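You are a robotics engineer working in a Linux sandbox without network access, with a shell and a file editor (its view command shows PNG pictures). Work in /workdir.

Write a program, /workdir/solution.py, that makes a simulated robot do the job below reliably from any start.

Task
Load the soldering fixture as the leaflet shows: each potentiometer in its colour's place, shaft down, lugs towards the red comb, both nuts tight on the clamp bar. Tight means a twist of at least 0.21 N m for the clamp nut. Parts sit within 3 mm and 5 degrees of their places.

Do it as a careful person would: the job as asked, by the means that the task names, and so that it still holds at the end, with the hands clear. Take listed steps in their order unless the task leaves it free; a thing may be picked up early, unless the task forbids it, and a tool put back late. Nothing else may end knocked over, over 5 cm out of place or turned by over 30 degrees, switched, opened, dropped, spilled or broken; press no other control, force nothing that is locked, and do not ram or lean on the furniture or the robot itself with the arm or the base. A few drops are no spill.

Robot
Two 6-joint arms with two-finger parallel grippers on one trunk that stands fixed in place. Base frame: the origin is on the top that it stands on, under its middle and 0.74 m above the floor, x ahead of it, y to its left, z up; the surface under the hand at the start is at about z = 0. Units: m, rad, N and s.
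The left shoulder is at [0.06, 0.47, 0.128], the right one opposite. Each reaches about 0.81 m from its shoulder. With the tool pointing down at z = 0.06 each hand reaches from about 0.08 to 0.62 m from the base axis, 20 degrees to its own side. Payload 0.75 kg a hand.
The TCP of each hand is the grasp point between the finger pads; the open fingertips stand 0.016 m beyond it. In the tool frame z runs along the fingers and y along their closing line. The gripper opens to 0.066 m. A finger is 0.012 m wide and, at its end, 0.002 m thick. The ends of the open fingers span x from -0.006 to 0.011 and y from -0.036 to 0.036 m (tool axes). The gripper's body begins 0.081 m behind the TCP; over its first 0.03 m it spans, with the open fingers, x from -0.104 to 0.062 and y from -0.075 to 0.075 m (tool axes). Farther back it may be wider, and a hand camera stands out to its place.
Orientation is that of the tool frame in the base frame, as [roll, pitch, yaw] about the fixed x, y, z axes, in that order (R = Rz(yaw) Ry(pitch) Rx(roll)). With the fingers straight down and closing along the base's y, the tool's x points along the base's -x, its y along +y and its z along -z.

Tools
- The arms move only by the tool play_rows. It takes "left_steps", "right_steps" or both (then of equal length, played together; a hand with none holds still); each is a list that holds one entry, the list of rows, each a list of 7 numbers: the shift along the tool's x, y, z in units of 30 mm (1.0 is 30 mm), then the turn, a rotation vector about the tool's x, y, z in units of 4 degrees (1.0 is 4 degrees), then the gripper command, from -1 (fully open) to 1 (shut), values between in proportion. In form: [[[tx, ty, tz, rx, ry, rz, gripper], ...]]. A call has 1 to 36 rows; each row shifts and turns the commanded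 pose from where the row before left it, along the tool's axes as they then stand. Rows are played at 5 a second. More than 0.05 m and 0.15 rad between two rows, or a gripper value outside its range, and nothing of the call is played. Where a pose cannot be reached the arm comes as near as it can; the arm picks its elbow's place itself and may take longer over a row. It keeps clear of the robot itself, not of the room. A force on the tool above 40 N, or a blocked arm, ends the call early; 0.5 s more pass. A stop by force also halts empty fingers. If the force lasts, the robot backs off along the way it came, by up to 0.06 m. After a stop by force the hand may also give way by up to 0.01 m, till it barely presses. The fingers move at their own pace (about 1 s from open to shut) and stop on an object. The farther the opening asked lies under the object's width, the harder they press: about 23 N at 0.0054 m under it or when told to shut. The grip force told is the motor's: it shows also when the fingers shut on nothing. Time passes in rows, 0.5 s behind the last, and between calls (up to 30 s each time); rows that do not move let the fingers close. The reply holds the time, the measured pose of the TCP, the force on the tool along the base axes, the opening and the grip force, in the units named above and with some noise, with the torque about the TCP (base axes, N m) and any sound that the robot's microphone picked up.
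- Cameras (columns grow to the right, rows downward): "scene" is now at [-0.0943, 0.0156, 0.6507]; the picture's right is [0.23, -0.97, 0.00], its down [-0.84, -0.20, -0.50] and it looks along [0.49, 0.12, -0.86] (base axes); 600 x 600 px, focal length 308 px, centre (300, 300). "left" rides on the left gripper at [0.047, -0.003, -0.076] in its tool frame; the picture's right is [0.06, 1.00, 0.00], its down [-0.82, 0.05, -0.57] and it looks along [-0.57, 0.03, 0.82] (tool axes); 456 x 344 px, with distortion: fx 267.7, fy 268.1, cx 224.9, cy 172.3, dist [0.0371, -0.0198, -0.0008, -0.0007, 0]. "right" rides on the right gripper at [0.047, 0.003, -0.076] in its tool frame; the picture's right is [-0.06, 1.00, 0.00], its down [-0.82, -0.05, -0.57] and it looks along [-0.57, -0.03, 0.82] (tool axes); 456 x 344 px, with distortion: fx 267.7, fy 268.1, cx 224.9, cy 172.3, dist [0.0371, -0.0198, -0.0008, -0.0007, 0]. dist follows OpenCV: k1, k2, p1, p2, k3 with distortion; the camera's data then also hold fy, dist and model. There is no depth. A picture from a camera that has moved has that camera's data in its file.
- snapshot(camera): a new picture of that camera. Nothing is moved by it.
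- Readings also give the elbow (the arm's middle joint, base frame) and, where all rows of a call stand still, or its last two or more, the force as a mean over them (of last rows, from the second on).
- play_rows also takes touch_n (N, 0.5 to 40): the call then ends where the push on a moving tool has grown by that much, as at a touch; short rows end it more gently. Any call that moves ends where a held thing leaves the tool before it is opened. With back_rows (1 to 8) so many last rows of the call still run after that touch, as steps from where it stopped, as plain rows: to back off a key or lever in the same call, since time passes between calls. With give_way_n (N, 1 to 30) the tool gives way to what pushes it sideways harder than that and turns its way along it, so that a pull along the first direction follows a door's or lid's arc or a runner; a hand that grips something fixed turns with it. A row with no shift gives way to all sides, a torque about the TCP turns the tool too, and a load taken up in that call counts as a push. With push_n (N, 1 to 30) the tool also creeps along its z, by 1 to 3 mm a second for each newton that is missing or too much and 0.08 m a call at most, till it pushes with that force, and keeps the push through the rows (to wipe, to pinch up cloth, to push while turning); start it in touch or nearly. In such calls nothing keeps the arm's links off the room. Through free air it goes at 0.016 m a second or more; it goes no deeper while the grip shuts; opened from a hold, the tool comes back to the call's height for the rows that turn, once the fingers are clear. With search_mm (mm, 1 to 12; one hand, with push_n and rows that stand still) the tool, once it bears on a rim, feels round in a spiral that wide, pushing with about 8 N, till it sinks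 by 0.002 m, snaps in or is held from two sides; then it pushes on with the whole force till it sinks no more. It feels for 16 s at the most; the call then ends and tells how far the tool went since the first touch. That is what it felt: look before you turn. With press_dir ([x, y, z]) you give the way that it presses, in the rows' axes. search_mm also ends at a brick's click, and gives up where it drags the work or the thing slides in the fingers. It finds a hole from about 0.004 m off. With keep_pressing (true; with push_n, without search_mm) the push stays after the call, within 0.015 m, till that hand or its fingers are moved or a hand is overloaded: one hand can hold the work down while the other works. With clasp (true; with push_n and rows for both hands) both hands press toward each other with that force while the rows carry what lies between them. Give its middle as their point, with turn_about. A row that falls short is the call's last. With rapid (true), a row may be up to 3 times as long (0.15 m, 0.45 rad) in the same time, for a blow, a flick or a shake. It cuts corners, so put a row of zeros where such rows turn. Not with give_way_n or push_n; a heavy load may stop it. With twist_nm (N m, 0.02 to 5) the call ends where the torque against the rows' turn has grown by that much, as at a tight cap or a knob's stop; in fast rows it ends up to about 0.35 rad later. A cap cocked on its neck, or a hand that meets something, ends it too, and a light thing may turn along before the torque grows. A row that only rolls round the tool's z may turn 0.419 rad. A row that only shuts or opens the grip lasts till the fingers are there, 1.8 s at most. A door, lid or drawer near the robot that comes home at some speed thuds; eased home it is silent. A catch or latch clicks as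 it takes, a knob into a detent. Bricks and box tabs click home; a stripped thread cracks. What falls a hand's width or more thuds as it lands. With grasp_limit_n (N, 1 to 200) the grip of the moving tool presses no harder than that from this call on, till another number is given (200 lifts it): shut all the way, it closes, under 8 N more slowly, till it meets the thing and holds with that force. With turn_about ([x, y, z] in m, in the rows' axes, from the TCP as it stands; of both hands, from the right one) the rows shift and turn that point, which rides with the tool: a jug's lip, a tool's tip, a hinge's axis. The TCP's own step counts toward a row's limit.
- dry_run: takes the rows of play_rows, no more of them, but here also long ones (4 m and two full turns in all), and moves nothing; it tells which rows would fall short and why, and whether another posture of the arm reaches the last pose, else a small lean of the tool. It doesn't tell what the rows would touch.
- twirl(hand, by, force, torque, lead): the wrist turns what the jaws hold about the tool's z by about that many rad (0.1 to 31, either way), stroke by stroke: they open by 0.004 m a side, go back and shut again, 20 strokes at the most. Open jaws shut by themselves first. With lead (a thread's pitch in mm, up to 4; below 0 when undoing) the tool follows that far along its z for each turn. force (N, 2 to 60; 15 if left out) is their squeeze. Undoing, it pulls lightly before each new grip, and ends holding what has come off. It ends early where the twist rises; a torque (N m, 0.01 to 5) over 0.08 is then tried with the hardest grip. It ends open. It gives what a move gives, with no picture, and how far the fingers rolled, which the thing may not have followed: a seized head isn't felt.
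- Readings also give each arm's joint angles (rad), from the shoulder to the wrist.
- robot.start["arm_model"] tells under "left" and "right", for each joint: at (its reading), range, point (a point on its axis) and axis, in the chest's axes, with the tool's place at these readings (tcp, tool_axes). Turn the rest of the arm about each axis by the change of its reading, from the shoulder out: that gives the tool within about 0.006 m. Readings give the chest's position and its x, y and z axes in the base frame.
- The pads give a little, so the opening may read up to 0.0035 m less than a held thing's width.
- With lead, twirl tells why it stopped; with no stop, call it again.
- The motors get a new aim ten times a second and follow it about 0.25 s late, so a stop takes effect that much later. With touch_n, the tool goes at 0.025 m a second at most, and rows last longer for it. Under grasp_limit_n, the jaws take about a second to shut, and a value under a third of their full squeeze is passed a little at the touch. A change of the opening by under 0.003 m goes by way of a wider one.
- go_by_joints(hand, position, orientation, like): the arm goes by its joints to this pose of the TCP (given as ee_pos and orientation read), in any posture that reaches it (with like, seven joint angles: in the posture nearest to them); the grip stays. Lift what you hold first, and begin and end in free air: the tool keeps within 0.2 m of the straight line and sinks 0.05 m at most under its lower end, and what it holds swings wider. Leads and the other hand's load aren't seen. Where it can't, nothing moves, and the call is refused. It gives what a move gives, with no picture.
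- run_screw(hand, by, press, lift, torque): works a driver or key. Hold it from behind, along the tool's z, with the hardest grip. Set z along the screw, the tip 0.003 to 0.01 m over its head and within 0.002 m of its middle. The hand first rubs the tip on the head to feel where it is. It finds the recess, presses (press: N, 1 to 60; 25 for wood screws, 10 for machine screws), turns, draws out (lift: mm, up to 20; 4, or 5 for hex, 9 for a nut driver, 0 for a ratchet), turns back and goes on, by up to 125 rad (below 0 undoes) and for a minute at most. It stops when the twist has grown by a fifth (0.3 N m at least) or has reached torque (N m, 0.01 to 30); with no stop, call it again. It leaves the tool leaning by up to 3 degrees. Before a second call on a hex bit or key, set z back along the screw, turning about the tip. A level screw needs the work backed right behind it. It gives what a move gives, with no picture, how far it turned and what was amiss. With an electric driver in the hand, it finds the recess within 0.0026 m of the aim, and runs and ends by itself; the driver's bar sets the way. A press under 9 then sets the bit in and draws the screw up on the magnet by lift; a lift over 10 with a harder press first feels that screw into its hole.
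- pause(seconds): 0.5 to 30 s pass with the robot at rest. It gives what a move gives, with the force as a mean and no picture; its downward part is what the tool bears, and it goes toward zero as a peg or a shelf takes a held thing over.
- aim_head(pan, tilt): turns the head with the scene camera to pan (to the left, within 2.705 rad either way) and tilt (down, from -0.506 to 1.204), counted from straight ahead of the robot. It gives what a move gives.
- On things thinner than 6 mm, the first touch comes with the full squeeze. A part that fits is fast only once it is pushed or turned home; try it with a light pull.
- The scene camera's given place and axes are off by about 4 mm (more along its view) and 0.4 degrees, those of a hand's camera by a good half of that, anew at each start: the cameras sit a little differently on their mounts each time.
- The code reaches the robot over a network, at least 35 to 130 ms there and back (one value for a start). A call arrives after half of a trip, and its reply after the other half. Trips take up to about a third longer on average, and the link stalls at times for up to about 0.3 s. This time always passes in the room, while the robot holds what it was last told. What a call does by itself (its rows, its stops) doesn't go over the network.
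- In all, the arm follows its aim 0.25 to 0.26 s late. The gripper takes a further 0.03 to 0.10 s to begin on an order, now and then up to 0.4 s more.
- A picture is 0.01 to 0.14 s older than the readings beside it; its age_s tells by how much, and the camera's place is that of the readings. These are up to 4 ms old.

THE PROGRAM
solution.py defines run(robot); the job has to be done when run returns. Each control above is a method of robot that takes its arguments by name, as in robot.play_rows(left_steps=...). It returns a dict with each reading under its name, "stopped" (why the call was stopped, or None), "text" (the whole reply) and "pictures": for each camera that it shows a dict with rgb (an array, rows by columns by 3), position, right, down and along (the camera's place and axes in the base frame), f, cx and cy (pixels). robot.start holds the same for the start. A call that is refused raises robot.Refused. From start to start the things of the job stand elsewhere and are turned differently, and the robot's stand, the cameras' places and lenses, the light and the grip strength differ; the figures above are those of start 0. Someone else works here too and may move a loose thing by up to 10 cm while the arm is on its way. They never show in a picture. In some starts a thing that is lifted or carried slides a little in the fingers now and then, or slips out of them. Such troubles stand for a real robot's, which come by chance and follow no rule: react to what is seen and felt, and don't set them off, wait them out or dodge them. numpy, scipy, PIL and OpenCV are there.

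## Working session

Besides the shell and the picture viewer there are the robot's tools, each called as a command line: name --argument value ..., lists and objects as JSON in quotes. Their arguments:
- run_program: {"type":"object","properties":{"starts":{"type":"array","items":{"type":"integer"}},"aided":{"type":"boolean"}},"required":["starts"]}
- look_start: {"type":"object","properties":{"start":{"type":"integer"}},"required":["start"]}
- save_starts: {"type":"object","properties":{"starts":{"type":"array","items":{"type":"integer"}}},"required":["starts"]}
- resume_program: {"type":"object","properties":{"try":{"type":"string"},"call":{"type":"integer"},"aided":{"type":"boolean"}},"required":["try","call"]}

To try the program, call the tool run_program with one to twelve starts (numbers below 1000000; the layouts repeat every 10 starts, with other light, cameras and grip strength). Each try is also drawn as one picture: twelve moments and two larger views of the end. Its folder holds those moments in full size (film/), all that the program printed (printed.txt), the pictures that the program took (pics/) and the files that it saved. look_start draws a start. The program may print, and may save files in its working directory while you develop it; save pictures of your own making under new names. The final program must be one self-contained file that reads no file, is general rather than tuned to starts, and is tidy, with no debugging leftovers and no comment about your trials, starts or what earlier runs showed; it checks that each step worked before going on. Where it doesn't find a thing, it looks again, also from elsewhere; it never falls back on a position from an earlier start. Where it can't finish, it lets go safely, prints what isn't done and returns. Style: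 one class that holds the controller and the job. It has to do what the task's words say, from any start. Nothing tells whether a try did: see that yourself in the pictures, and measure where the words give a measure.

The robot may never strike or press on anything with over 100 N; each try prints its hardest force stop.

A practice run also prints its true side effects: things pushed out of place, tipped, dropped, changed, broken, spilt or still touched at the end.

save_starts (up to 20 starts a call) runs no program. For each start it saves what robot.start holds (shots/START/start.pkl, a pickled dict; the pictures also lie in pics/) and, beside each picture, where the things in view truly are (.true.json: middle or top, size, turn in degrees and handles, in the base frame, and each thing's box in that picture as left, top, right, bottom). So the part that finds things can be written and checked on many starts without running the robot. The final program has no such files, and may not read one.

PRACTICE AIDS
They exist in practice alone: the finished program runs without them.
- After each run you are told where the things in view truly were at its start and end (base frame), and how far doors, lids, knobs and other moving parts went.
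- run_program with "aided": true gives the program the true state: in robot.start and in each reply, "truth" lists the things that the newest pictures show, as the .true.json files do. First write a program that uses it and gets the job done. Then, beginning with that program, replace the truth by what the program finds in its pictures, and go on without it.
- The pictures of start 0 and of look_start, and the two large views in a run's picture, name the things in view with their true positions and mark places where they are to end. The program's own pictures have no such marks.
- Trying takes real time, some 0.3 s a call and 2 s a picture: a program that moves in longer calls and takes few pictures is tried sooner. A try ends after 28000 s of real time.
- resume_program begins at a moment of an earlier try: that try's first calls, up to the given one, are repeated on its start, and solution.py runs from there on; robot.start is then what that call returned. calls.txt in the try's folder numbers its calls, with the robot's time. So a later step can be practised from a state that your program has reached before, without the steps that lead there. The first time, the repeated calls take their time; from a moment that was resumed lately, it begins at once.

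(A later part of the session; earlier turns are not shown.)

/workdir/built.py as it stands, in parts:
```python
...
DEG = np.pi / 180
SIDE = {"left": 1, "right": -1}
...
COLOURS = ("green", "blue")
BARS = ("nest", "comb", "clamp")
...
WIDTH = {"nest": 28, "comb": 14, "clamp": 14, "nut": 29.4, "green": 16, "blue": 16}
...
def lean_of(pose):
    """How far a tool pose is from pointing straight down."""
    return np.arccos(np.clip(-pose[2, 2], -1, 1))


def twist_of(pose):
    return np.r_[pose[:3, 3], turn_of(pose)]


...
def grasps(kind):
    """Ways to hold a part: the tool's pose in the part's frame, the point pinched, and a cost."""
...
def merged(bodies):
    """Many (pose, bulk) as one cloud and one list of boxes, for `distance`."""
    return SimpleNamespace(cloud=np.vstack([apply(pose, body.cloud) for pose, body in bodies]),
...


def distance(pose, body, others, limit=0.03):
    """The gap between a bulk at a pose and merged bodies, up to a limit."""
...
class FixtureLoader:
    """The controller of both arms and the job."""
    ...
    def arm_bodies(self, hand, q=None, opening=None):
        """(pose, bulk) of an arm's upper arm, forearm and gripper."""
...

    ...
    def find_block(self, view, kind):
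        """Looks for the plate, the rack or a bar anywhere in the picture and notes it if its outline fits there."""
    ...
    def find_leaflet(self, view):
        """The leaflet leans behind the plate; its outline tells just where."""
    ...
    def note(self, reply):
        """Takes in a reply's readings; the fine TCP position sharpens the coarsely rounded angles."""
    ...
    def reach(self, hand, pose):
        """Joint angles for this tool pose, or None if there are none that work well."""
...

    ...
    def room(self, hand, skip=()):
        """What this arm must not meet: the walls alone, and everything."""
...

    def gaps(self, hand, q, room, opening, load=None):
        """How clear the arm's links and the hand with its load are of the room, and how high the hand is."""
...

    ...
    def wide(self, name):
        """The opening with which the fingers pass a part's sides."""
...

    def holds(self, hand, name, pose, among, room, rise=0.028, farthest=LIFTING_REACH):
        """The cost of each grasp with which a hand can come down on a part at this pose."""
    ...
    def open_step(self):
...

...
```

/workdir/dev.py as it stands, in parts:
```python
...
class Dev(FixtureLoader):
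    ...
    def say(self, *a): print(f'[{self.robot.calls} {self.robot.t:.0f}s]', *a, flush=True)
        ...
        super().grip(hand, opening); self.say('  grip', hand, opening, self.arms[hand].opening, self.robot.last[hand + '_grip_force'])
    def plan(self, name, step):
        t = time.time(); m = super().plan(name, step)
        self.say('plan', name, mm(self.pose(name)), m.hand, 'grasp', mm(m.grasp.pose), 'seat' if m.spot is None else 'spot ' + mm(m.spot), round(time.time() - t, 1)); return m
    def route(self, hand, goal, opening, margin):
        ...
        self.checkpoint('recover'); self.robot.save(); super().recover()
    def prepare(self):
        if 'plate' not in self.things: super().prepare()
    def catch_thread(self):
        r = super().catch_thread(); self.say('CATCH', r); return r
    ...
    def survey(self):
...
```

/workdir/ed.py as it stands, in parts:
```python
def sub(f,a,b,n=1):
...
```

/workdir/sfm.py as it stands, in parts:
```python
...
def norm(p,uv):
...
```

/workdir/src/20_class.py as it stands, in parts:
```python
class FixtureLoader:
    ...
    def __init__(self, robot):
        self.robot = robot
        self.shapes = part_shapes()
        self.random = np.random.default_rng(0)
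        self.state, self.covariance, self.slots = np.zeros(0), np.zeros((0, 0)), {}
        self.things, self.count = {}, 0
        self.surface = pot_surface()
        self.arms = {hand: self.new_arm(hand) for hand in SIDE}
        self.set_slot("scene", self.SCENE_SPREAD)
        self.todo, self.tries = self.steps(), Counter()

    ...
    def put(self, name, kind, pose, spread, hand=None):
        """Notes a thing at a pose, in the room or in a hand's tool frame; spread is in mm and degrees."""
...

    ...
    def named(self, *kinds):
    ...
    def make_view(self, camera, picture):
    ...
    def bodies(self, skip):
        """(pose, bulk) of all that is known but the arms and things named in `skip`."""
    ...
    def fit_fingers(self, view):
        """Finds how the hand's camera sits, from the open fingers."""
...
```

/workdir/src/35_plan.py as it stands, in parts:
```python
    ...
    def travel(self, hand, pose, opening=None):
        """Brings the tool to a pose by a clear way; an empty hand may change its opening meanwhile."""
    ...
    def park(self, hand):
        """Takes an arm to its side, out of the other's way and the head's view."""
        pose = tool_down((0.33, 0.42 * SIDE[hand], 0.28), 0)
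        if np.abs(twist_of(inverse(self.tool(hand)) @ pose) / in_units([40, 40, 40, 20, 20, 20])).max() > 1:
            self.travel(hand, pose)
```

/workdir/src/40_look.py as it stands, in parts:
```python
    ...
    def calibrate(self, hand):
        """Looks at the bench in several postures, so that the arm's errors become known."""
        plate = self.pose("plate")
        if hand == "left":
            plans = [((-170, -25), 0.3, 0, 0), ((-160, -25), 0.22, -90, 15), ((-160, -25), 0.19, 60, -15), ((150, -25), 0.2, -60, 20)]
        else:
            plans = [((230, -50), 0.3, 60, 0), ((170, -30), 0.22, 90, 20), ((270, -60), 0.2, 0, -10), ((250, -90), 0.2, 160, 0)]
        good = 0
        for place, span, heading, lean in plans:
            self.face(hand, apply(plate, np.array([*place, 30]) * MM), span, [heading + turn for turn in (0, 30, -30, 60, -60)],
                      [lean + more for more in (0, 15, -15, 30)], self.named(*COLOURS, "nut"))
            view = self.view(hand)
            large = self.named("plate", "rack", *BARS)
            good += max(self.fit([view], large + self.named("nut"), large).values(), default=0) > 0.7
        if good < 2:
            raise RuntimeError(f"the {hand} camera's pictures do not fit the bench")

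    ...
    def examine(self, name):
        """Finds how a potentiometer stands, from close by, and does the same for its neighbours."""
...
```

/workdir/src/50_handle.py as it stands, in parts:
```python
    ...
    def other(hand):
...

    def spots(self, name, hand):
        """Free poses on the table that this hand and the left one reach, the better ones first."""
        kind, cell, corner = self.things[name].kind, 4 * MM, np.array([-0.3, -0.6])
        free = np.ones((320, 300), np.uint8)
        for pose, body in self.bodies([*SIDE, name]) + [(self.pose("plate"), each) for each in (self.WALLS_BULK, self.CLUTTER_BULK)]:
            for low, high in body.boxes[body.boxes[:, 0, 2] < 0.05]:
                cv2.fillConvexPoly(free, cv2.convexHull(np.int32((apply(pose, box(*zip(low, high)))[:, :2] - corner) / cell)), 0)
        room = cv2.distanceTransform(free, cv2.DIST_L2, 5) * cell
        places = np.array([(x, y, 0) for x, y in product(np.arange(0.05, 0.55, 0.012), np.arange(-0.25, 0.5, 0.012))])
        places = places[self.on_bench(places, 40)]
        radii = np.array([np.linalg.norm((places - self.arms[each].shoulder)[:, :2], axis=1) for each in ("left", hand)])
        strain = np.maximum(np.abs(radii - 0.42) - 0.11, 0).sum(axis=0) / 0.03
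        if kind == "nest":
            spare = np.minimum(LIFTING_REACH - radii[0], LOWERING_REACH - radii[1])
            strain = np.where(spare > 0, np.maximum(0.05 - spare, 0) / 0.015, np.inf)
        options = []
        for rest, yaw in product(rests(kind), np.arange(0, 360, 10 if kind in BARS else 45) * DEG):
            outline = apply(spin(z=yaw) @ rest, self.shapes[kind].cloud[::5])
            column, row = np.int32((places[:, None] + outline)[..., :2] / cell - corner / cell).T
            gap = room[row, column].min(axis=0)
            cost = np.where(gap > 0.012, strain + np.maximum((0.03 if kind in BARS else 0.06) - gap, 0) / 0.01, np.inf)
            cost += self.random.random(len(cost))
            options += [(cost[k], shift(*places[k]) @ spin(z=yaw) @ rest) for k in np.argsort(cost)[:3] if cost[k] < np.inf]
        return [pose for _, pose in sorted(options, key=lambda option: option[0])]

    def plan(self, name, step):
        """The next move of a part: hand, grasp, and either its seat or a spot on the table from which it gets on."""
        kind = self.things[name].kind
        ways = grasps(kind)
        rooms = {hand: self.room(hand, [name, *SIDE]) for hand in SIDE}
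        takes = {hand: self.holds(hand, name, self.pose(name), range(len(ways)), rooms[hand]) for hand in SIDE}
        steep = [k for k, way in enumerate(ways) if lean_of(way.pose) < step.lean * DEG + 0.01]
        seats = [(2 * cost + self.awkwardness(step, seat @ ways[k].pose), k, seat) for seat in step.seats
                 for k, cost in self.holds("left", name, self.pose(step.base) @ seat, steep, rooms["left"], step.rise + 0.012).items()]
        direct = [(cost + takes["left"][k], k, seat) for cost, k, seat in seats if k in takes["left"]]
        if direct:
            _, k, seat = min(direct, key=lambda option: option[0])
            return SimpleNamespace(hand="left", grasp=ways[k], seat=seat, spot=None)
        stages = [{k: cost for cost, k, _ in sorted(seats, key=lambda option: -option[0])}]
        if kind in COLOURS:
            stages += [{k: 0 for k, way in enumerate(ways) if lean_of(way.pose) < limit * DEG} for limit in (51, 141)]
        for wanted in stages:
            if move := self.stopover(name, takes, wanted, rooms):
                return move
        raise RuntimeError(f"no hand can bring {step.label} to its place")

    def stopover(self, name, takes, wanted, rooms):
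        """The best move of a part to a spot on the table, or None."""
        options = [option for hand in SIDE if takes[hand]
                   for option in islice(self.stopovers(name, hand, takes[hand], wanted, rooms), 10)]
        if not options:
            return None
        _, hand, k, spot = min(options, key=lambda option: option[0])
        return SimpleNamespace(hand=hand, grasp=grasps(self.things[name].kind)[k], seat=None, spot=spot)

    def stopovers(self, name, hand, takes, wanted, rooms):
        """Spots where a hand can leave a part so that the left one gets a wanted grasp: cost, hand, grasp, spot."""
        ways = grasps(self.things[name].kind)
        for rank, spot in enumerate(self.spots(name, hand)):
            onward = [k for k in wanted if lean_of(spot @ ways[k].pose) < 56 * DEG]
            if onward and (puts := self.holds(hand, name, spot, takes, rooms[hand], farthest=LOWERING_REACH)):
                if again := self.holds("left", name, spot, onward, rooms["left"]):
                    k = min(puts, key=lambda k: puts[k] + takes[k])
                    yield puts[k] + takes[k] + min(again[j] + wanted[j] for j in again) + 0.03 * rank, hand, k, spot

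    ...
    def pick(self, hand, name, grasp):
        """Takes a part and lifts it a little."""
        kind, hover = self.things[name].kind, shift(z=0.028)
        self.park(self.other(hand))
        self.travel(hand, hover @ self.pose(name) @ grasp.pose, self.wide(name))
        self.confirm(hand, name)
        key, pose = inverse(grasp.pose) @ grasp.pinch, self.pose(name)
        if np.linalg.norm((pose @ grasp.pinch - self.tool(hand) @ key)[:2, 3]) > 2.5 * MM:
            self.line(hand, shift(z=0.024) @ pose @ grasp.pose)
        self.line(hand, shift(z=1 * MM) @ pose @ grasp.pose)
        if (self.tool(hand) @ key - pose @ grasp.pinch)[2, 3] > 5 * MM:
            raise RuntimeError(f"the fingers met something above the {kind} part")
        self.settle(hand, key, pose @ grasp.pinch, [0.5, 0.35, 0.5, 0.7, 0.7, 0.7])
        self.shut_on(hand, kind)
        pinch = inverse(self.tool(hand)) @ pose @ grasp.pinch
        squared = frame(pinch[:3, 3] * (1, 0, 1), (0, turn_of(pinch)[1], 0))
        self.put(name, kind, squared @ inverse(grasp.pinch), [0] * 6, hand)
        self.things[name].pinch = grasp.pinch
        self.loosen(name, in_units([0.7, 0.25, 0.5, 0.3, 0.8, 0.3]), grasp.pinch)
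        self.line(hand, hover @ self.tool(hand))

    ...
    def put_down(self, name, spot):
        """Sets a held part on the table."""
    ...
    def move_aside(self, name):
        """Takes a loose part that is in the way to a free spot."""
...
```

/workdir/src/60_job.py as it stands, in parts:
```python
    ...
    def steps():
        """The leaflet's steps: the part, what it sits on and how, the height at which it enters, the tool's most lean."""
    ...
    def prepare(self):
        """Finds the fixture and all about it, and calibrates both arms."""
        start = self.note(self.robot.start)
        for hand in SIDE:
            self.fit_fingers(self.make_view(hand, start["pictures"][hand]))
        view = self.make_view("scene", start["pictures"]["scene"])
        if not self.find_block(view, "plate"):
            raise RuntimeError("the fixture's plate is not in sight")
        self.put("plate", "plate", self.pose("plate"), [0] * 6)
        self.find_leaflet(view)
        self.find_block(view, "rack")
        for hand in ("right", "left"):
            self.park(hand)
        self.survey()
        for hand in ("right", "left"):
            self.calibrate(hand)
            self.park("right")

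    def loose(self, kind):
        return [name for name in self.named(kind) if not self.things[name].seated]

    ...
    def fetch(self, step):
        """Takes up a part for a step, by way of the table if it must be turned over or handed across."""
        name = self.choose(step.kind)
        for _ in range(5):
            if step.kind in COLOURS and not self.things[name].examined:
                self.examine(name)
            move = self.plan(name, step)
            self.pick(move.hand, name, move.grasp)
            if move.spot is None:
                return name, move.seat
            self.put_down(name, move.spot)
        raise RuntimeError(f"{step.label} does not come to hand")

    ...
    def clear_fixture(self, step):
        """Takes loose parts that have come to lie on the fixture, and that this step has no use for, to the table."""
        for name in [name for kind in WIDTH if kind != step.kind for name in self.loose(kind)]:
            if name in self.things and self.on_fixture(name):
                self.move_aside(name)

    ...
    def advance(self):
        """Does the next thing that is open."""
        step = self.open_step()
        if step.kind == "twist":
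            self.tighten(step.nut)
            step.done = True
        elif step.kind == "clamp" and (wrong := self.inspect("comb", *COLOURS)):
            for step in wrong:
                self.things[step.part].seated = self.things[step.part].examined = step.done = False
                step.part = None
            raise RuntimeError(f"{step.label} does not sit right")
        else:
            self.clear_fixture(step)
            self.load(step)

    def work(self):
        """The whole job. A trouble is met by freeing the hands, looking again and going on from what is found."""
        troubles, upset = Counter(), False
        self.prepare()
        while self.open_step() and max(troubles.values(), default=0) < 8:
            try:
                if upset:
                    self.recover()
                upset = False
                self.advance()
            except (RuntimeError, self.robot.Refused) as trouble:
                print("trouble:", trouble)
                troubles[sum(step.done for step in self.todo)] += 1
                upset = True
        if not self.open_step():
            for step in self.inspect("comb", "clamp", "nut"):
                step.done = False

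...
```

```bash
cd /workdir; for r in 021_start1 021_start4; do grep wall runs/$r/printed.txt; grep -vE "glide|route|settled|SURVEY" runs/$r/printed.txt | head -75 | cut -c1-210; done
```

```text
wall 19:59:54
wall 20:04:38
wall 19:59:54
[0 0s]   fit 1 ['left'] {'finger-1': 0.94, 'finger1': 0.98} dl 0.00 0.00 0.00 0.00 0.00 0.00
[0 0s]   fit 2 ['right'] {'finger-1': 0.99, 'finger1': 0.97} dr 0.00 0.00 0.00 0.00 0.00 0.00
[0 0s]   fit 3 ['scene'] {'plate': 0.94}
[0 0s]   fit 4 ['scene'] {'leaflet': 0.91}
[0 0s]   fit 5 ['scene'] {'rack': 0.99}
[5 7s]   fit 6 ['scene'] {'plate': 0.94, 'rack': 0.98}
[5 7s]   fit 7 ['scene'] {'nest': 0.83}
[5 7s]   fit 8 ['scene'] {'comb': 0.92}
[5 7s]   fit 9 ['scene'] {'clamp': 0.96}
[5 7s]   fit 10 ['scene'] {'nut 9': 1.0}
[5 7s]   fit 11 ['scene'] {'nut 10': 1.0}
[7 14s]   fit 12 ['right'] {'plate': 1.0, 'rack': 0.93, 'nest': 0.9, 'comb': 0.69, 'clamp': 0.96, 'nut 9': 1.0, 'nut 10': 1.0} dr -1.32 -10.34 1.94 4.25 2.03 0.36
[9 17s]   fit 13 ['right'] {'plate': 1.0, 'rack': 0.95, 'nest': 1.0, 'nut 9': 0.9, 'nut 10': 0.88} dr -1.40 -0.36 1.60 -0.78 0.04 0.04
[11 20s]   fit 14 ['right'] {'plate': 1.0, 'nest': 0.99, 'comb': 0.76, 'clamp': 0.82, 'nut 9': 0.87, 'nut 10': 0.96} dr 0.44 -0.37 -0.83 0.19 0.16 0.02
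[13 22s]   fit 15 ['right'] {'plate': 1.0, 'rack': 1.0, 'nest': 1.0, 'clamp': 0.82, 'nut 10': 0.91} dr 1.17 -0.77 0.21 -0.09 -0.13 -0.05
[16 29s]   fit 16 ['left'] {'plate': 0.68, 'rack': 0.93} dl 1.73 4.39 -1.99 1.15 0.15 3.46
[18 32s]   fit 17 ['left'] {'plate': 0.99, 'rack': 1.0, 'nest': 0.26, 'comb': 0.45, 'clamp': 0.04, 'nut 9': 0.76, 'nut 10': 0.91} dl 2.24 1.72 1.92 0.09 -0.53 -0.02
[20 36s]   fit 18 ['left'] {'plate': 0.69, 'rack': 0.91} dl 1.53 -0.74 -1.05 -0.02 -0.02 -0.09
[22 39s]   fit 19 ['left'] {'plate': 0.99, 'nest': 1.0, 'comb': 0.81, 'clamp': 0.85, 'nut 9': 0.81, 'nut 10': 0.83} dl -4.17 -0.51 4.00 -0.39 0.26 0.07
[22 39s] CHECKPOINT advance 0 22
[22 39s] plan nest 226.55 -40.74 -0.02 0.01 0.00 4.66 right grasp 2.60 0.00 22.00 0.00 180.00 0.00 spot 134.00 38.00 0.00 0.00 0.00 140.00 0.8
[26 49s]   fit 20 ['right', 'scene'] {'plate': 1.0, 'nest': 0.97, 'comb': 0.99, 'clamp': 0.88, 'nut 10': 0.77, 'rack': 0.98, 'nut 9': 1.0} dr 0.38 0.93 -0.03 -0.07 0.04 -0.04
[29 53s]   grip right 0 0.0278 28.9
[34 66s]   fit 21 ['right', 'scene'] {'plate': 0.93, 'nest': 0.98, 'rack': 0.98, 'comb': 0.89, 'clamp': 0.93, 'nut 9': 1.0} dr 0.31 -0.58 -0.20 -0.04 0.09 -0.24 | in hand -0.04 -0.16 0.01 0.05 0.11 0.11
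[37 70s]  touched nest -0.15 -0.81 1.75 -0.28 0.19 0.17 z 0.6 push 6.0
[37 70s] release nest 0.00 0.00 0.55 -0.28 0.19 0.17
[38 72s]   grip right 0.039 0.0387 0.0
[39 73s] plan nest 134.63 38.52 0.00 0.00 0.00 140.00 left grasp -2.60 0.00 22.00 -180.00 0.00 0.00 seat 0.1
[43 85s]   fit 22 ['left', 'scene'] {'plate': 1.0, 'nest': 0.93, 'comb': 0.93, 'clamp': 0.95, 'rack': 0.88} dl 0.60 -0.53 -0.17 0.14 0.11 -0.02
[49 92s]   grip left 0 0.0278 29.1
[56 107s]   fit 23 ['left', 'right', 'scene'] {'plate': 0.99, 'rack': 0.98, 'nest': 0.92, 'nut 9': 0.8, 'nut 10': 0.91, 'comb': 0.94, 'clamp': 0.94} dl 0.58 -0.41 0.50 -0.29 -0.26 0.03 dr -0.46 0.74 0.25 0.04 -
[60 110s]   fit 24 ['left', 'right', 'scene'] {'plate': 0.99, 'rack': 0.96, 'nest': 0.93, 'nut 9': 0.75, 'nut 10': 0.92, 'comb': 0.94, 'clamp': 0.92} dl 0.04 0.02 0.03 -0.03 -0.02 -0.01 dr 0.25 0.04 0.15 -0.02 
[65 115s]  touched nest 0.04 0.03 0.23 -0.03 0.02 0.01 z 62.2 push -2.3
[66 119s]  touched nest 0.04 0.40 1.27 0.16 -0.06 0.04 z 12.1 push 5.8
[66 119s] release nest 0.04 0.40 0.07 0.16 -0.06 0.04
[67 120s]   grip left 0.039 0.0387 0.0
[69 122s]   fit 25 ['left'] {'plate': 0.99, 'rack': 0.85, 'nest': 0.89} dl -0.23 0.11 -0.11 0.06 0.04 -0.03
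[69 122s] SITS nest True -0.22 0.04 0.19 0.08 0.05 0.04
[69 122s] CHECKPOINT advance 1 69
trouble: no hand can bring the comb to its place
[69 122s] CHECKPOINT recover 69
[74 134s]   fit 26 ['scene'] {'plate': 0.97, 'rack': 0.98, 'nest': 0.56, 'comb': 0.92, 'clamp': 0.92, 'nut 9': 1.0, 'nut 10': 1.0}
[74 134s]   fit 27 ['scene'] {'comb': 0.92}
[74 134s]   fit 28 ['scene'] {'clamp': 0.95}
[74 134s] CHECKPOINT advance 1 74
trouble: no hand can bring the comb to its place
[74 134s] CHECKPOINT recover 74
[76 138s]   fit 29 ['scene'] {'plate': 0.97, 'rack': 0.98, 'nest': 0.54, 'comb': 0.92, 'clamp': 0.95, 'nut 9': 1.0, 'nut 10': 1.0}
[76 138s]   fit 30 ['scene'] {'comb': 0.92}
[76 138s]   fit 31 ['scene'] {'clamp': 0.94}
[76 138s] CHECKPOINT advance 1 76
trouble: no hand can bring the comb to its place
[76 138s] CHECKPOINT recover 76
[78 142s]   fit 32 ['scene'] {'plate': 0.97, 'rack': 0.98, 'nest': 0.53, 'comb': 0.92, 'clamp': 0.95, 'nut 9': 1.0, 'nut 10': 1.0}
[78 142s]   fit 33 ['scene'] {'comb': 0.92}
[78 142s]   fit 34 ['scene'] {'clamp': 0.96}
[78 142s] CHECKPOINT advance 1 78
trouble: no hand can bring the comb to its place
[78 142s] CHECKPOINT recover 78
[80 146s]   fit 35 ['scene'] {'plate': 0.97, 'rack': 0.98, 'nest': 0.56, 'comb': 0.92, 'clamp': 0.95, 'nut 9': 1.0, 'nut 10': 1.0}
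[80 146s]   fit 36 ['scene'] {'comb': 0.94}
[80 146s]   fit 37 ['scene'] {'clamp': 0.95}
[80 146s] CHECKPOINT advance 1 80
trouble: no hand can bring the comb to its place
[80 146s] CHECKPOINT recover 80
[82 149s]   fit 38 ['scene'] {'plate': 0.97, 'rack': 0.98, 'nest': 0.56, 'comb': 0.93, 'clamp': 0.95, 'nut 9': 1.0, 'nut 10': 1.0}
[82 149s]   fit 39 ['scene'] {'comb': 0.93}
[82 149s]   fit 40 ['scene'] {'clamp': 0.97}
[82 149s] CHECKPOINT advance 1 82
trouble: no hand can bring the comb to its place
[82 149s] CHECKPOINT recover 82
[84 153s]   fit 41 ['scene'] {'plate': 0.96, 'rack': 0.98, 'nest': 0.54, 'comb': 0.93, 'clamp': 0.96, 'nut 9': 1.0, 'nut 10': 1.0}
[84 153s]   fit 42 ['scene'] {'comb': 0.94}
[84 153s]   fit 43 ['scene'] {'clamp': 0.95}
wall 19:59:55
wall 20:06:33
wall 19:59:55
[0 0s]   fit 1 ['left'] {'finger-1': 0.98, 'finger1': 0.94} dl 0.00 0.00 0.00 0.00 0.00 0.00
[0 0s]   fit 2 ['right'] {'finger-1': 0.91, 'finger1': 0.83} dr 0.00 0.00 0.00 0.00 0.00 0.00
[0 0s]   fit 3 ['scene'] {'plate': 0.98}
[0 0s]   fit 4 ['scene'] {'leaflet': 0.99}
[0 0s]   fit 5 ['scene'] {'rack': 0.99}
[3 4s]   fit 6 ['scene'] {'plate': 0.96, 'rack': 0.99}
[3 4s]   fit 7 ['scene'] {'nest': 0.86}
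[3 4s]   fit 8 ['scene'] {'comb': 0.89}
[3 4s]   fit 9 ['scene'] {'clamp': 0.94}
[3 4s]   fit 10 ['scene'] {'nut 9': 1.0}
[3 4s]   fit 11 ['scene'] {'nut 10': 1.0}
[5 11s]   fit 12 ['right'] {'plate': 1.0, 'nest': 0.91, 'comb': 0.95, 'clamp': 0.98, 'nut 9': 1.0} dr -8.55 10.68 4.34 4.45 -3.61 -3.24
[7 14s]   fit 13 ['right'] {'plate': 1.0, 'nest': 0.98, 'clamp': 0.97, 'nut 9': 0.88} dr 0.11 -0.87 0.49 0.01 0.06 0.20
[9 16s]   fit 14 ['right'] {'plate': 1.0, 'nest': 0.97, 'comb': 0.95, 'clamp': 0.87, 'nut 9': 0.95} dr -0.48 0.67 -0.78 0.23 0.02 0.01
[11 20s]   fit 15 ['right'] {'plate': 0.98, 'nest': 1.0, 'clamp': 0.99, 'nut 10': 0.82} dr 1.60 -0.54 0.06 -0.01 -0.37 -0.11
[15 27s]   fit 16 ['left'] {'plate': 1.0, 'rack': 0.79, 'nut 9': 0.97} dl 8.68 1.87 0.91 1.86 -1.63 -0.60
[17 31s]   fit 17 ['left'] {'plate': 0.93, 'nest': 0.94, 'comb': 0.75, 'clamp': 0.64, 'nut 9': 0.88, 'nut 10': 0.49} dl 0.81 2.56 -0.67 0.32 -0.13 -0.20
[19 35s]   fit 18 ['left'] {'plate': 0.72, 'rack': 1.0} dl 1.45 -0.84 -1.54 -0.02 0.04 -0.19
[21 38s]   fit 19 ['left'] {'plate': 1.0, 'nest': 1.0, 'comb': 0.83, 'clamp': 1.0, 'nut 9': 0.82} dl -0.95 -1.39 3.43 -0.48 -0.04 0.04
[21 38s] CHECKPOINT advance 0 21
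[21 38s] plan nest 338.41 -111.56 -0.00 0.01 0.01 2.08 right grasp 2.60 0.00 22.00 0.00 180.00 0.00 spot 134.00 26.00 0.00 0.00 0.00 60.00 0.7
[25 46s]   fit 20 ['right', 'scene'] {'plate': 1.0, 'nest': 0.97, 'comb': 0.97, 'clamp': 0.94, 'rack': 0.99, 'nut 9': 1.0, 'nut 10': 1.0} dr 0.20 0.88 0.32 0.05 0.12 -0.01
[32 54s]   grip right 0 0.0277 32.5
[36 64s]   fit 21 ['right', 'scene'] {'plate': 0.99, 'nest': 0.98, 'rack': 0.99, 'comb': 0.85, 'clamp': 0.91, 'nut 9': 1.0, 'nut 10': 1.0} dr 0.42 0.19 0.45 -0.02 0.06 -0.04 | in hand 0.19 -0.20 -0.08 0.16 0.03
[39 68s]  touched nest 0.51 0.15 1.30 0.02 0.04 0.03 z 0.1 push -2.9
[39 68s] release nest 0.00 0.00 0.10 0.02 0.04 0.03
[40 69s]   grip right 0.039 0.0388 0.0
[41 71s] plan nest 134.13 26.51 0.00 0.00 0.00 60.00 left grasp -2.60 0.00 22.00 -180.00 0.00 0.00 seat 0.1
[45 83s]   fit 22 ['left', 'scene'] {'nest': 0.16, 'clamp': 0.97, 'rack': 1.0, 'comb': 0.9, 'nut 9': 1.0, 'nut 10': 1.0} dl 1.23 0.16 -1.12 0.07 -0.04 -0.05
trouble: the nest part has been moved
[45 83s] CHECKPOINT recover 45
[49 92s]   fit 23 ['scene'] {'plate': 1.0, 'rack': 0.99, 'nest': 0.05, 'comb': 0.9, 'clamp': 0.97, 'nut 9': 1.0, 'nut 10': 1.0}
[49 92s]   fit 24 ['scene'] {'nest': 0.85}
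[49 92s]   fit 25 ['scene'] {'comb': 0.86}
[49 92s]   fit 26 ['scene'] {'clamp': 0.95}
[49 92s] CHECKPOINT advance 0 49
[49 92s] plan nest 92.56 -17.23 0.00 0.00 -0.00 59.51 left grasp 7.95 0.00 17.95 -0.00 -138.00 -0.00 spot 86.00 134.00 0.00 0.00 0.00 130.00 1.1
[52 102s]   fit 27 ['left', 'scene'] {'nest': 0.96, 'clamp': 0.91, 'plate': 1.0, 'rack': 1.0, 'comb': 0.89, 'nut 9': 1.0, 'nut 10': 1.0} dl 1.44 -0.29 1.98 -0.09 0.17 0.16
[55 107s]   grip left 0 0.0277 32.7
[60 126s]   fit 28 ['left', 'scene'] {'nest': 0.98, 'nut 10': 0.93, 'plate': 1.0, 'rack': 0.99, 'comb': 0.89, 'clamp': 0.87, 'nut 9': 1.0} dl 0.05 -0.12 -0.04 -0.01 -0.05 0.04 | in hand -0.08 0.04 -0.24 0.13 -0
[64 132s]  touched nest -0.24 2.37 0.84 0.30 0.06 -0.15 z -0.4 push -0.8
[64 132s] release nest 0.00 0.00 -0.36 0.30 0.06 -0.15
[65 133s]   grip left 0.039 0.0388 0.0
[66 135s] plan nest 84.34 132.29 0.00 0.00 0.00 130.00 left grasp -2.60 0.00 22.00 -180.00 0.00 0.00 seat 0.1
[69 142s]   fit 29 ['left', 'scene'] {'plate': 1.0, 'nest': 0.96, 'clamp': 0.9, 'nut 10': 0.59, 'rack': 1.0, 'comb': 0.87, 'nut 9': 1.0} dl 0.87 -0.34 0.36 0.03 0.02 -0.02
[72 146s]   grip left 0 0.0277 33.3
[79 162s]   fit 30 ['left', 'right', 'scene'] {'plate': 0.98, 'rack': 0.98, 'nest': 0.91, 'nut 9': 0.96, 'clamp': 0.98, 'comb': 0.89, 'nut 10': 1.0} dl 1.30 -0.41 0.42 -0.07 -0.31 -0.06 dr -0.14 0.41 0.36 0.26 
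[83 164s]   fit 31 ['left', 'right', 'scene'] {'plate': 0.98, 'rack': 0.99, 'nest': 0.92, 'nut 9': 0.78, 'clamp': 0.97, 'comb': 0.88, 'nut 10': 1.0} dl 0.07 0.20 0.31 0.02 -0.06 -0.00 dr 0.26 -0.18 -0.04 0.04 -
[87 170s]  touched nest 0.60 -0.39 0.10 -0.10 -0.23 0.07 z 62.1 push -2.9
[88 173s]  touched nest 1.23 0.14 1.44 0.09 -0.38 0.04 z 12.2 push 3.9
[88 173s] release nest 1.23 0.14 0.24 0.09 -0.38 0.04
[89 174s]   grip left 0.039 0.0388 0.0
[91 176s]   fit 32 ['left'] {'plate': 0.99, 'rack': 1.0, 'nest': 0.89, 'nut 9': 0.75} dl 0.08 0.17 -0.43 -0.05 0.05 -0.01
[91 176s] SITS nest True 0.53 0.00 0.14 0.08 0.09 -0.02
[91 176s] CHECKPOINT advance 1 91
trouble: no hand can bring the comb to its place
[91 176s] CHECKPOINT recover 91
[96 188s]   fit 33 ['scene'] {'plate': 0.92, 'rack': 1.0, 'nest': 0.57, 'comb': 0.9, 'clamp': 0.96, 'nut 9': 1.0, 'nut 10': 1.0}
[96 188s]   fit 34 ['scene'] {'comb': 0.86}
[96 188s]   fit 35 ['scene'] {'clamp': 0.94}
[96 188s] CHECKPOINT advance 1 96
trouble: no hand can bring the comb to its place
[96 188s] CHECKPOINT recover 96
[98 192s]   fit 36 ['scene'] {'plate': 0.91, 'rack': 0.99, 'nest': 0.59, 'comb': 0.9, 'clamp': 0.95, 'nut 9': 1.0, 'nut 10': 1.0}
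[98 192s]   fit 37 ['scene'] {'comb': 0.89}
[98 192s]   fit 38 ['scene'] {'clamp': 0.94}
[98 192s] CHECKPOINT advance 1 98
trouble: no hand can bring the comb to its place
[98 192s] CHECKPOINT recover 98
[100 196s]   fit 39 ['scene'] {'plate': 0.9, 'rack': 0.99, 'nest': 0.57, 'comb': 0.9, 'clamp': 0.95, 'nut 9': 1.0, 'nut 10': 1.0}
[100 196s]   fit 40 ['scene'] {'comb': 0.88}
[100 196s]   fit 41 ['scene'] {'clamp': 0.94}
[100 196s] CHECKPOINT advance 1 100
trouble: no hand can bring the comb to its place
```

```bash
cd /workdir && cat replay.py; cat > cpl.py <<'E'
import pickle,sys,glob,numpy as np
from types import SimpleNamespace
src=''.join(open(f).read() for f in sorted(glob.glob('/workdir/src/[0-9]*.py')))
open('/workdir/built.py','w').write(src)
exec(compile(src,'/workdir/built.py','exec'))
np.set_printoptions(precision=2,suppress=True,linewidth=200)
def mm(T):
    t=twist_of(T);return ' '.join(f'{v:.1f}' for v in np.r_[t[:3]*1e3,t[3:]/DEG])
def load(run,cp):
    start,calls,d=pickle.load(open(glob.glob(f'/workdir/runs/{run}*/cp_{cp}.pkl')[0],'rb'))
    L=FixtureLoader(SimpleNamespace(start=start));L.__dict__.update(d);return L
E
cat > d1.py <<'E'
from cpl import *
L=load('021_start1',74)
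step=L.open_step();name='comb';ways=grasps('comb')
rooms={hand:L.room(hand,[name,*SIDE]) for hand in SIDE}
print({h:L.holds(h,name,L.pose(name),range(len(ways)),rooms[h]) for h in SIDE})
for seat in step.seats:
  pose=L.pose(step.base)@seat
  for k,w in enumerate(ways):
    q=L.reach('left',pose@w.pose)
    print(k,round(lean_of(w.pose)/DEG),q, None if q is None else L.gaps('left',q,rooms['left'],L.wide(name))*1e3)
E
python d1.py
```

```text
"""replay(run, cp) -> Dev controller on a fake robot that hands out the logged replies."""
import pickle,sys,glob,os
import numpy as np
_src=''.join(open(f).read() for f in sorted(glob.glob('/workdir/src/[0-9]*.py')))+open('/workdir/dev.py').read()
for a,b in eval(os.environ.get('SUBS','[]')):
    assert a in _src,a
    _src=_src.replace(a,b)
exec(_src)
class Fake:
    class Refused(Exception): pass
    def __init__(s,start,log): s.start=start;s.log=log;s.i=0;s.L=None;s.lastmove=None;s.grip={}
    def move(s,**k):
        for h in SIDE:
            if h+'_steps' in k:
                g=k[h+'_steps'][0][-1][6]
                if (g>0.99)!=s.grip.get(h,False):
                    j=next((j for j in range(s.i,len(s.log)) if h+'_steps' in s.log[j][1] and (s.log[j][1][h+'_steps'][0][-1][6]>0.99)==(g>0.99)),None)
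                    if j is not None: s.i=j;s.grip[h]=g>0.99;s.i+=1;s.lastmove=s.log[j][2];return s.lastmove
                if s.i<len(s.log) and h+'_steps' in s.log[s.i][1] and (s.log[s.i][1][h+'_steps'][0][-1][6]>0.99)!=(g>0.99): return s.lastmove
        if s.i<len(s.log) and s.log[s.i][0]!='snapshot': s.lastmove=s.log[s.i][2];s.i+=1
        return s.lastmove
    play_rows=go_by_joints=twirl=pause=aim_head=move
    def snapshot(s,camera):
        while s.log[s.i][0]!='snapshot': s.lastmove=s.log[s.i][2];s.i+=1
        if s.lastmove: s.L.note(s.lastmove)
        r=s.log[s.i][2];s.i+=1;assert camera in r['pictures'],(camera,s.i);return r
def replay(run,cp=None,skip=0):
    start,log=pickle.load(open(f'/workdir/runs/{run}/log.pkl','rb'));F=Fake(start,log[skip:])
    if skip: F.lastmove=next(r for n,k,r in log[skip-1::-1] if n!='snapshot')
    L=revive(F,'/workdir/runs/'+cp) if cp else Dev(Recorder(F));F.L=L
    os.makedirs('/workdir/tmp/rp',exist_ok=True);os.chdir('/workdir/tmp/rp');return L
{'left': {}, 'right': {0: np.float64(0.09333525486539546), 1: np.float64(0.30425959368175615), 2: np.float64(0.26920651257872835), 3: np.float64(0.9026230347305184), 4: np.float64(0.8304522468177721), 5: np.float64(1.886270544429064), 6: np.float64(1.7758684897844368), 7: np.float64(3.5679728063346556), 8: np.float64(3.416347403060689), 9: np.float64(0.21974237809014455), 10: np.float64(0.42488683231259816), 11: np.float64(0.3892675365859901), 12: np.float64(1.0061296167011031), 13: np.float64(0.9328700178514149), 14: np.float64(1.9646932252344285), 15: np.float64(1.8528495329844612), 16: np.float64(3.6141781536143416)}}
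0 0 [-1.04  0.15  2.07  0.03  0.92  0.46] [30. -7. 18.]
1 10 [-0.98  0.07  2.19 -0.12  0.74  0.62] [30.   -5.6  17.03]
2 10 [-1.09  0.24  1.95  0.12  1.11  0.37] [30.   -7.6  17.03]
3 20 [-0.92  0.02  2.31 -0.37  0.58  0.89] [30.   -5.45 16.3 ]
4 20 [-1.13  0.35  1.83  0.18  1.29  0.31] [30.  -7.6 16.3]
5 30 [-0.84 -0.01  2.42 -0.79  0.48  1.36] [30.   -5.45 15.84]
6 30 [-1.17  0.46  1.71  0.23  1.48  0.27] [30.   -7.74 15.84]
7 42 [-0.73  0.    2.53 -1.42  0.53  2.05] [30.   -5.45 15.65]
8 42 [-1.19  0.59  1.56  0.28  1.68  0.25] [ 30.   -10.22  15.65]
9 0 [-1.04  0.14  2.09  0.03  0.92 -2.67] [30. -7. 18.]
10 10 [-1.09  0.23  1.97  0.12  1.11 -2.77] [30.   -7.6  17.03]
11 10 [-0.98  0.06  2.21 -0.12  0.73 -2.51] [30.   -5.6  17.03]
12 20 [-1.13  0.33  1.85  0.18  1.29 -2.83] [30.  -7.6 16.3]
13 20 [-0.9   0.01  2.33 -0.38  0.57 -2.23] [30.   -5.45 16.3 ]
14 30 None None
15 30 [-0.82 -0.01  2.43 -0.81  0.47 -1.75] [30.   -5.45 15.84]
16 42 None None
17 42 [-0.72  0.01  2.54 -1.44  0.53 -1.05] [30.   -6.48 15.65]
0 0 [-1.04  0.14  2.09  0.03  0.92 -2.67] [30. -7. 18.]
1 10 [-1.09  0.23  1.97  0.12  1.11 -2.77] [30.   -7.6  17.03]
2 10 [-0.98  0.06  2.21 -0.12  0.73 -2.51] [30.   -5.6  17.03]
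3 20 [-1.13  0.33  1.85  0.18  1.29 -2.83] [30.  -7.6 16.3]
4 20 [-0.9   0.01  2.33 -0.38  0.57 -2.23] [30.   -5.45 16.3 ]
5 30 None None
6 30 [-0.82 -0.01  2.43 -0.81  0.47 -1.75] [30.   -5.45 15.84]
7 42 None None
8 42 [-0.72  0.01  2.54 -1.44  0.53 -1.05] [30.   -6.48 15.65]
9 0 [-1.04  0.15  2.07  0.03  0.92  0.46] [30. -7. 18.]
10 10 [-0.98  0.07  2.19 -0.12  0.74  0.62] [30.   -5.6  17.03]
11 10 [-1.09  0.24  1.95  0.12  1.11  0.37] [30.   -7.6  17.03]
12 20 [-0.92  0.02  2.31 -0.37  0.58  0.89] [30.   -5.45 16.3 ]
13 20 [-1.13  0.35  1.83  0.18  1.29  0.31] [30.  -7.6 16.3]
14 30 [-0.84 -0.01  2.42 -0.79  0.48  1.36] [30.   -5.45 15.84]
15 30 [-1.17  0.46  1.71  0.23  1.48  0.27] [30.   -7.74 15.84]
16 42 [-0.73  0.    2.53 -1.42  0.53  2.05] [30.   -5.45 15.65]
17 42 [-1.19  0.59  1.56  0.28  1.68  0.25] [ 30.   -10.22  15.65]
```

```bash
cd /workdir && cat >> d1.py <<'E'
q=L.reach('left',L.pose('plate')@step.seats[0]@ways[0].pose)
g=L.arm_bodies('left',q,L.wide(name))[2]
for n in L.things:
    print(n,mm(L.pose(n)),distance(*g,merged([(L.pose(n),L.shapes[L.things[n].kind] if L.things[n].examined or L.things[n].kind not in COLOURS else L.UNKNOWN_POT_BULK)])))
E
python d1.py | tail -18
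```

```text
16 42 [-0.73  0.    2.53 -1.42  0.53  2.05] [30.   -5.45 15.65]
17 42 [-1.19  0.59  1.56  0.28  1.68  0.25] [ 30.   -10.22  15.65]
plate 299.7 185.4 0.0 0.0 0.0 -89.9 0.006000000000000082
leaflet 481.2 192.1 -2.8 -23.6 23.4 -86.0 0.03
rack 288.7 461.3 0.1 -0.0 -0.0 -89.9 0.03
nest 299.8 185.6 12.2 0.1 -0.0 -89.8 0.02412134724412699
comb 317.4 -154.3 0.0 -0.0 -0.0 -3.4 0.03
clamp 253.8 -105.7 -0.0 0.0 0.0 0.5 0.03
green 1 418.7 237.4 0.0 0.0 0.0 0.0 0.03
green 2 191.5 315.9 0.0 0.0 0.0 0.0 0.03
green 3 202.2 244.4 0.0 0.0 0.0 0.0 0.03
green 4 204.9 172.4 0.0 0.0 0.0 0.0 -0.0069985157868268505
blue 5 353.4 579.7 0.0 0.0 0.0 0.0 0.03
blue 6 381.3 340.5 0.0 0.0 0.0 0.0 0.03
blue 7 288.1 538.0 0.0 0.0 0.0 0.0 0.03
blue 8 149.5 383.6 0.0 0.0 0.0 0.0 0.03
nut 9 365.5 133.0 -0.0 -0.0 -0.0 -0.0 0.03
nut 10 377.2 22.5 -0.0 0.0 0.0 0.0 0.03
```

```bash
cd /workdir && python - <<'E'
from ed import sub
# blockers
sub('50_handle.py','''    def spots(self, name, hand):''','''    def spots(self, name, hand, skip=()):''')
sub('50_handle.py','''        for pose, body in self.bodies([*SIDE, name]) + [(self.pose("plate"), each) for each in (self.WALLS_BULK, self.CLUTTER_BULK)]:
''','''        fixed = [(self.pose("plate"), each) for each in (self.WALLS_BULK, self.CLUTTER_BULK)]
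        for pose, body in self.bodies([*SIDE, name, *skip]) + fixed:
''')
sub('50_handle.py','''        if kind == "nest":
            spare =''','''        if kind not in BARS and hand == "left":
            strain += np.maximum(0.2 - places[:, 1], 0) / 0.06
        if kind == "nest":
            spare =''')
sub('50_handle.py','''    def plan(self, name, step):
        """The next move of a part: hand, grasp, and either its seat or a spot on the table from which it gets on."""''','''    def plan(self, name, step, skip=()):
        """The next move of a part, or None: hand, grasp, and its seat or a spot on the table from which it gets on."""''')
sub('50_handle.py','''        rooms = {hand: self.room(hand, [name, *SIDE]) for hand in SIDE}
        takes = {hand: self.holds(hand, name, self.pose(name), range(len(ways)), rooms[hand]) for hand in SIDE}
        steep''','''        rooms = {hand: self.room(hand, [name, *SIDE, *skip]) for hand in SIDE}
        takes = {hand: self.holds(hand, name, self.pose(name), range(len(ways)), rooms[hand]) for hand in SIDE}
        steep''')
sub('50_handle.py','''        if kind in COLOURS:
            stages += [{k: 0 for k, way in enumerate(ways) if lean_of(way.pose) < limit * DEG} for limit in (51, 141)]
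        for wanted in stages:
            if move := self.stopover(name, takes, wanted, rooms):
                return move
        raise RuntimeError(f"no hand can bring {step.label} to its place")

    def stopover(self, name, takes, wanted, rooms):
        """The best move of a part to a spot on the table, or None."""
        options = [option for hand in SIDE if takes[hand]
                   for option in islice(self.stopovers(name, hand, takes[hand], wanted, rooms), 10)]
''','''        if kind in COLOURS:
            stages += [{k: 0 for k, way in enumerate(ways) if lean_of(way.pose) < limit * DEG} for limit in (51, 141)]
        return next(filter(None, (self.stopover(name, takes, wanted, rooms, skip) for wanted in stages if seats)), None)

    def blocker(self, name, step):
        """A loose part that leaves no way for this one."""
        ends = np.array([self.pose(name), self.pose(step.base) @ step.seats[0]])[:, :3, 3]
        skip = sorted(set(self.loose(*WIDTH)) - {name}, key=lambda each: np.linalg.norm(ends - self.pose(each)[:3, 3], axis=1).min())
        for count in range(1, len(skip) + 1):
            if self.plan(name, step, skip[:count]):
                return skip[count - 1]
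        raise RuntimeError(f"no hand can bring {step.label} to its place")

    def stopover(self, name, takes, wanted, rooms, skip=()):
        """The best move of a part to a spot on the table, or None."""
        options = [option for hand in SIDE if takes[hand]
                   for option in islice(self.stopovers(name, hand, takes[hand], wanted, rooms, skip), 10)]
''')
sub('50_handle.py','def stopovers(self, name, hand, takes, wanted, rooms):','def stopovers(self, name, hand, takes, wanted, rooms, skip):')
sub('50_handle.py','enumerate(self.spots(name, hand)):','enumerate(self.spots(name, hand, skip)):')
sub('60_job.py','''    def loose(self, kind):
        return [name for name in self.named(kind) if''','''    def loose(self, *kinds):
        return [name for name in self.named(*kinds) if''')
sub('60_job.py','''        for _ in range(5):
            if step.kind in COLOURS and not self.things[name].examined:
                self.examine(name)
            move = self.plan(name, step)
            self.pick(move.hand, name, move.grasp)
            if move.spot is None:
                return name, move.seat
            self.put_down(name, move.spot)
''','''        for _ in range(8):
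            if step.kind in COLOURS and not self.things[name].examined:
                self.examine(name)
            if move := self.plan(name, step):
                self.pick(move.hand, name, move.grasp)
                if move.spot is None:
                    return name, move.seat
                self.put_down(name, move.spot)
            elif self.things[other := self.blocker(name, step)].kind in COLOURS and not self.things[other].examined:
                self.examine(other)
            elif self.things[other].kind == step.kind and not self.tries[other]:
                name = other
            else:
                self.move_aside(other)
''')
sub('60_job.py','''        for name in [name for kind in WIDTH if kind != step.kind for name in self.loose(kind)]:''','''        for name in self.loose(*set(WIDTH) - {step.kind}):''')
# preparation with retries
s=open('src/60_job.py').read()
i=s.index('    def prepare(self):');j=s.index('    def loose(')
s=s[:i]+'''    def find_fixture(self):
        """Finds the fixture and all about it, if need be with the arms out of the way and the head turned."""
        start = self.note(self.robot.start)
        for hand in SIDE:
            self.fit_fingers(self.make_view(hand, start["pictures"][hand]))
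        view = self.make_view("scene", start["pictures"]["scene"])
        gazes = [(0.25, 0.85), (-0.15, 1.05), (0.65, 1.05), (0.25, 1.05)]
        while not self.find_block(view, "plate"):
            if not gazes:
                raise RuntimeError("the fixture's plate is not in sight")
            self.park_both()
            pan, tilt = gazes.pop()
            self.note(self.robot.aim_head(pan=pan, tilt=tilt))
            view = self.view("scene")
        self.put("plate", "plate", self.pose("plate"), [0] * 6)
        self.find_leaflet(view)
        self.find_block(view, "rack")
        self.park_both()
        self.survey()

'''+s[j:]
open('src/60_job.py','w').write(s)
sub('60_job.py','''        for hand in ("right", "left"):
            self.park(hand)
        self.survey()

    def advance''','''        self.park_both()
        self.survey()

    def advance''')
sub('60_job.py','''        if step.kind == "twist":
''','''        if self.uncalibrated:
            self.calibrate(self.uncalibrated[0])
            self.uncalibrated.pop(0)
        elif step.kind == "twist":
''')
sub('60_job.py','        self.prepare()\n','        self.find_fixture()\n')
sub('20_class.py','self.todo, self.tries = self.steps(), Counter()','self.todo, self.tries, self.uncalibrated = self.steps(), Counter(), ["right", "left"]')
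sub('40_look.py','''        good = 0
''','''        self.park(self.other(hand))
        good = 0
''')
sub('40_look.py','''        for hand in ("right", "left"):
            self.park(hand)
        self.survey()
''','''        self.park_both()
        self.survey()
''')
sub('35_plan.py','''            self.travel(hand, pose)
''','''            self.travel(hand, pose)

    def park_both(self):
        for hand in ("right", "left"):
            self.park(hand)
''')
sub('./dev.py','''    def prepare(self):
        if 'plate' not in self.things: super().prepare()
''','''    def find_fixture(self):
        if 'plate' not in self.things: super().find_fixture()
    def blocker(self, name, step):
        r = super().blocker(name, step); self.say('BLOCKER', name, r); return r
''')
sub('./dev.py','''    def plan(self, name, step):
        t = time.time(); m = super().plan(name, step)
''','''    def plan(self, name, step, skip=()):
        t = time.time(); m = super().plan(name, step, skip)
        if m is None or skip: self.say('plan', name, skip, bool(m), round(time.time() - t, 1)); return m
''')
E
cat t3.py | head -40
cat > d2.py <<'E'
from cpl import *
import time
for run,cp in(('021_start1',74),('021_start4',96)):
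    L=load(run,cp);t=time.time()
    print(L.blocker('comb',L.open_step()),time.time()-t)
E
python d2.py
```

```text
from dbg import *
def setup(s,verbose=True):
    L=FixtureLoader(SimpleNamespace(start=s));L.note(s)
    for h in SIDE: L.fit_fingers(L.make_view(h,s['pictures'][h]))
    v=L.make_view('scene',s['pictures']['scene']);E=[]
    ok=L.find_block(v,'plate');E+=L.edges
    L.put('plate','plate',L.pose('plate'),[0]*6)
    L.find_leaflet(v);E+=L.edges
    for k in('rack','comb','clamp','nest'):
        if not L.find_block(v,k): print('no',k)
        E+=L.edges
    L.spot_pots(v);L.spot_nuts(v)
    return L,v,E
KIND={'nest bar':'nest','clamp bar':'clamp','lead comb':'comb','clamp nut':'nut','green potentiometer':'green','blue potentiometer':'blue'}
if __name__=='__main__':
  ims=[]
  for i in range(10):
    t0=time.time();L,v,E=setup(start(i));out=[]
    left=set(L.things)
    for t in truth(i):
        if t['name'] not in KIND: continue
        c=[(np.linalg.norm(L.pose(n)[:2,3]-t['centre'][:2]),n) for n in L.named(KIND[t['name']])]
        d,n=min(c,default=(9,0))
        if d>.025: out.append('MISS '+t['name']+str(t['centre']));continue
        left.discard(n);out.append(f"{n[:2]}{d*1e3:.0f}"+(f"/{wrap(yaw_of(L.pose(n))-t['yaw']*DEG)/DEG:.0f}" if n in BARS else ''))
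    lf=inverse(L.pose('plate'))@L.pose('leaflet')
    print(i,round(time.time()-t0,1),L.pose('plate')[:2,3]*1e3,round(yaw_of(L.pose('plate'))/DEG,1),'leaf',lf[:3,3]*1e3,turn_of(lf)/DEG,' '.join(out),[(n,L.pose(n)[:2,3]) for n in left-{'plate','rack','leaflet'}])
    im=draw(L,v,E,sc=2)
    cs,_=cv2.findContours(L.uncovered(v,list(L.things)),cv2.RETR_LIST,cv2.CHAIN_APPROX_NONE);cv2.drawContours(im,[np.int32(c*2) for c in cs],-1,(255,100,0),1)
    ims.append(im[150:850,100:1050])
  sheet([ims[k] for k in (0,2,5,7)],2)
green 4 1.1510627269744873
blue 8 0.983548641204834
```

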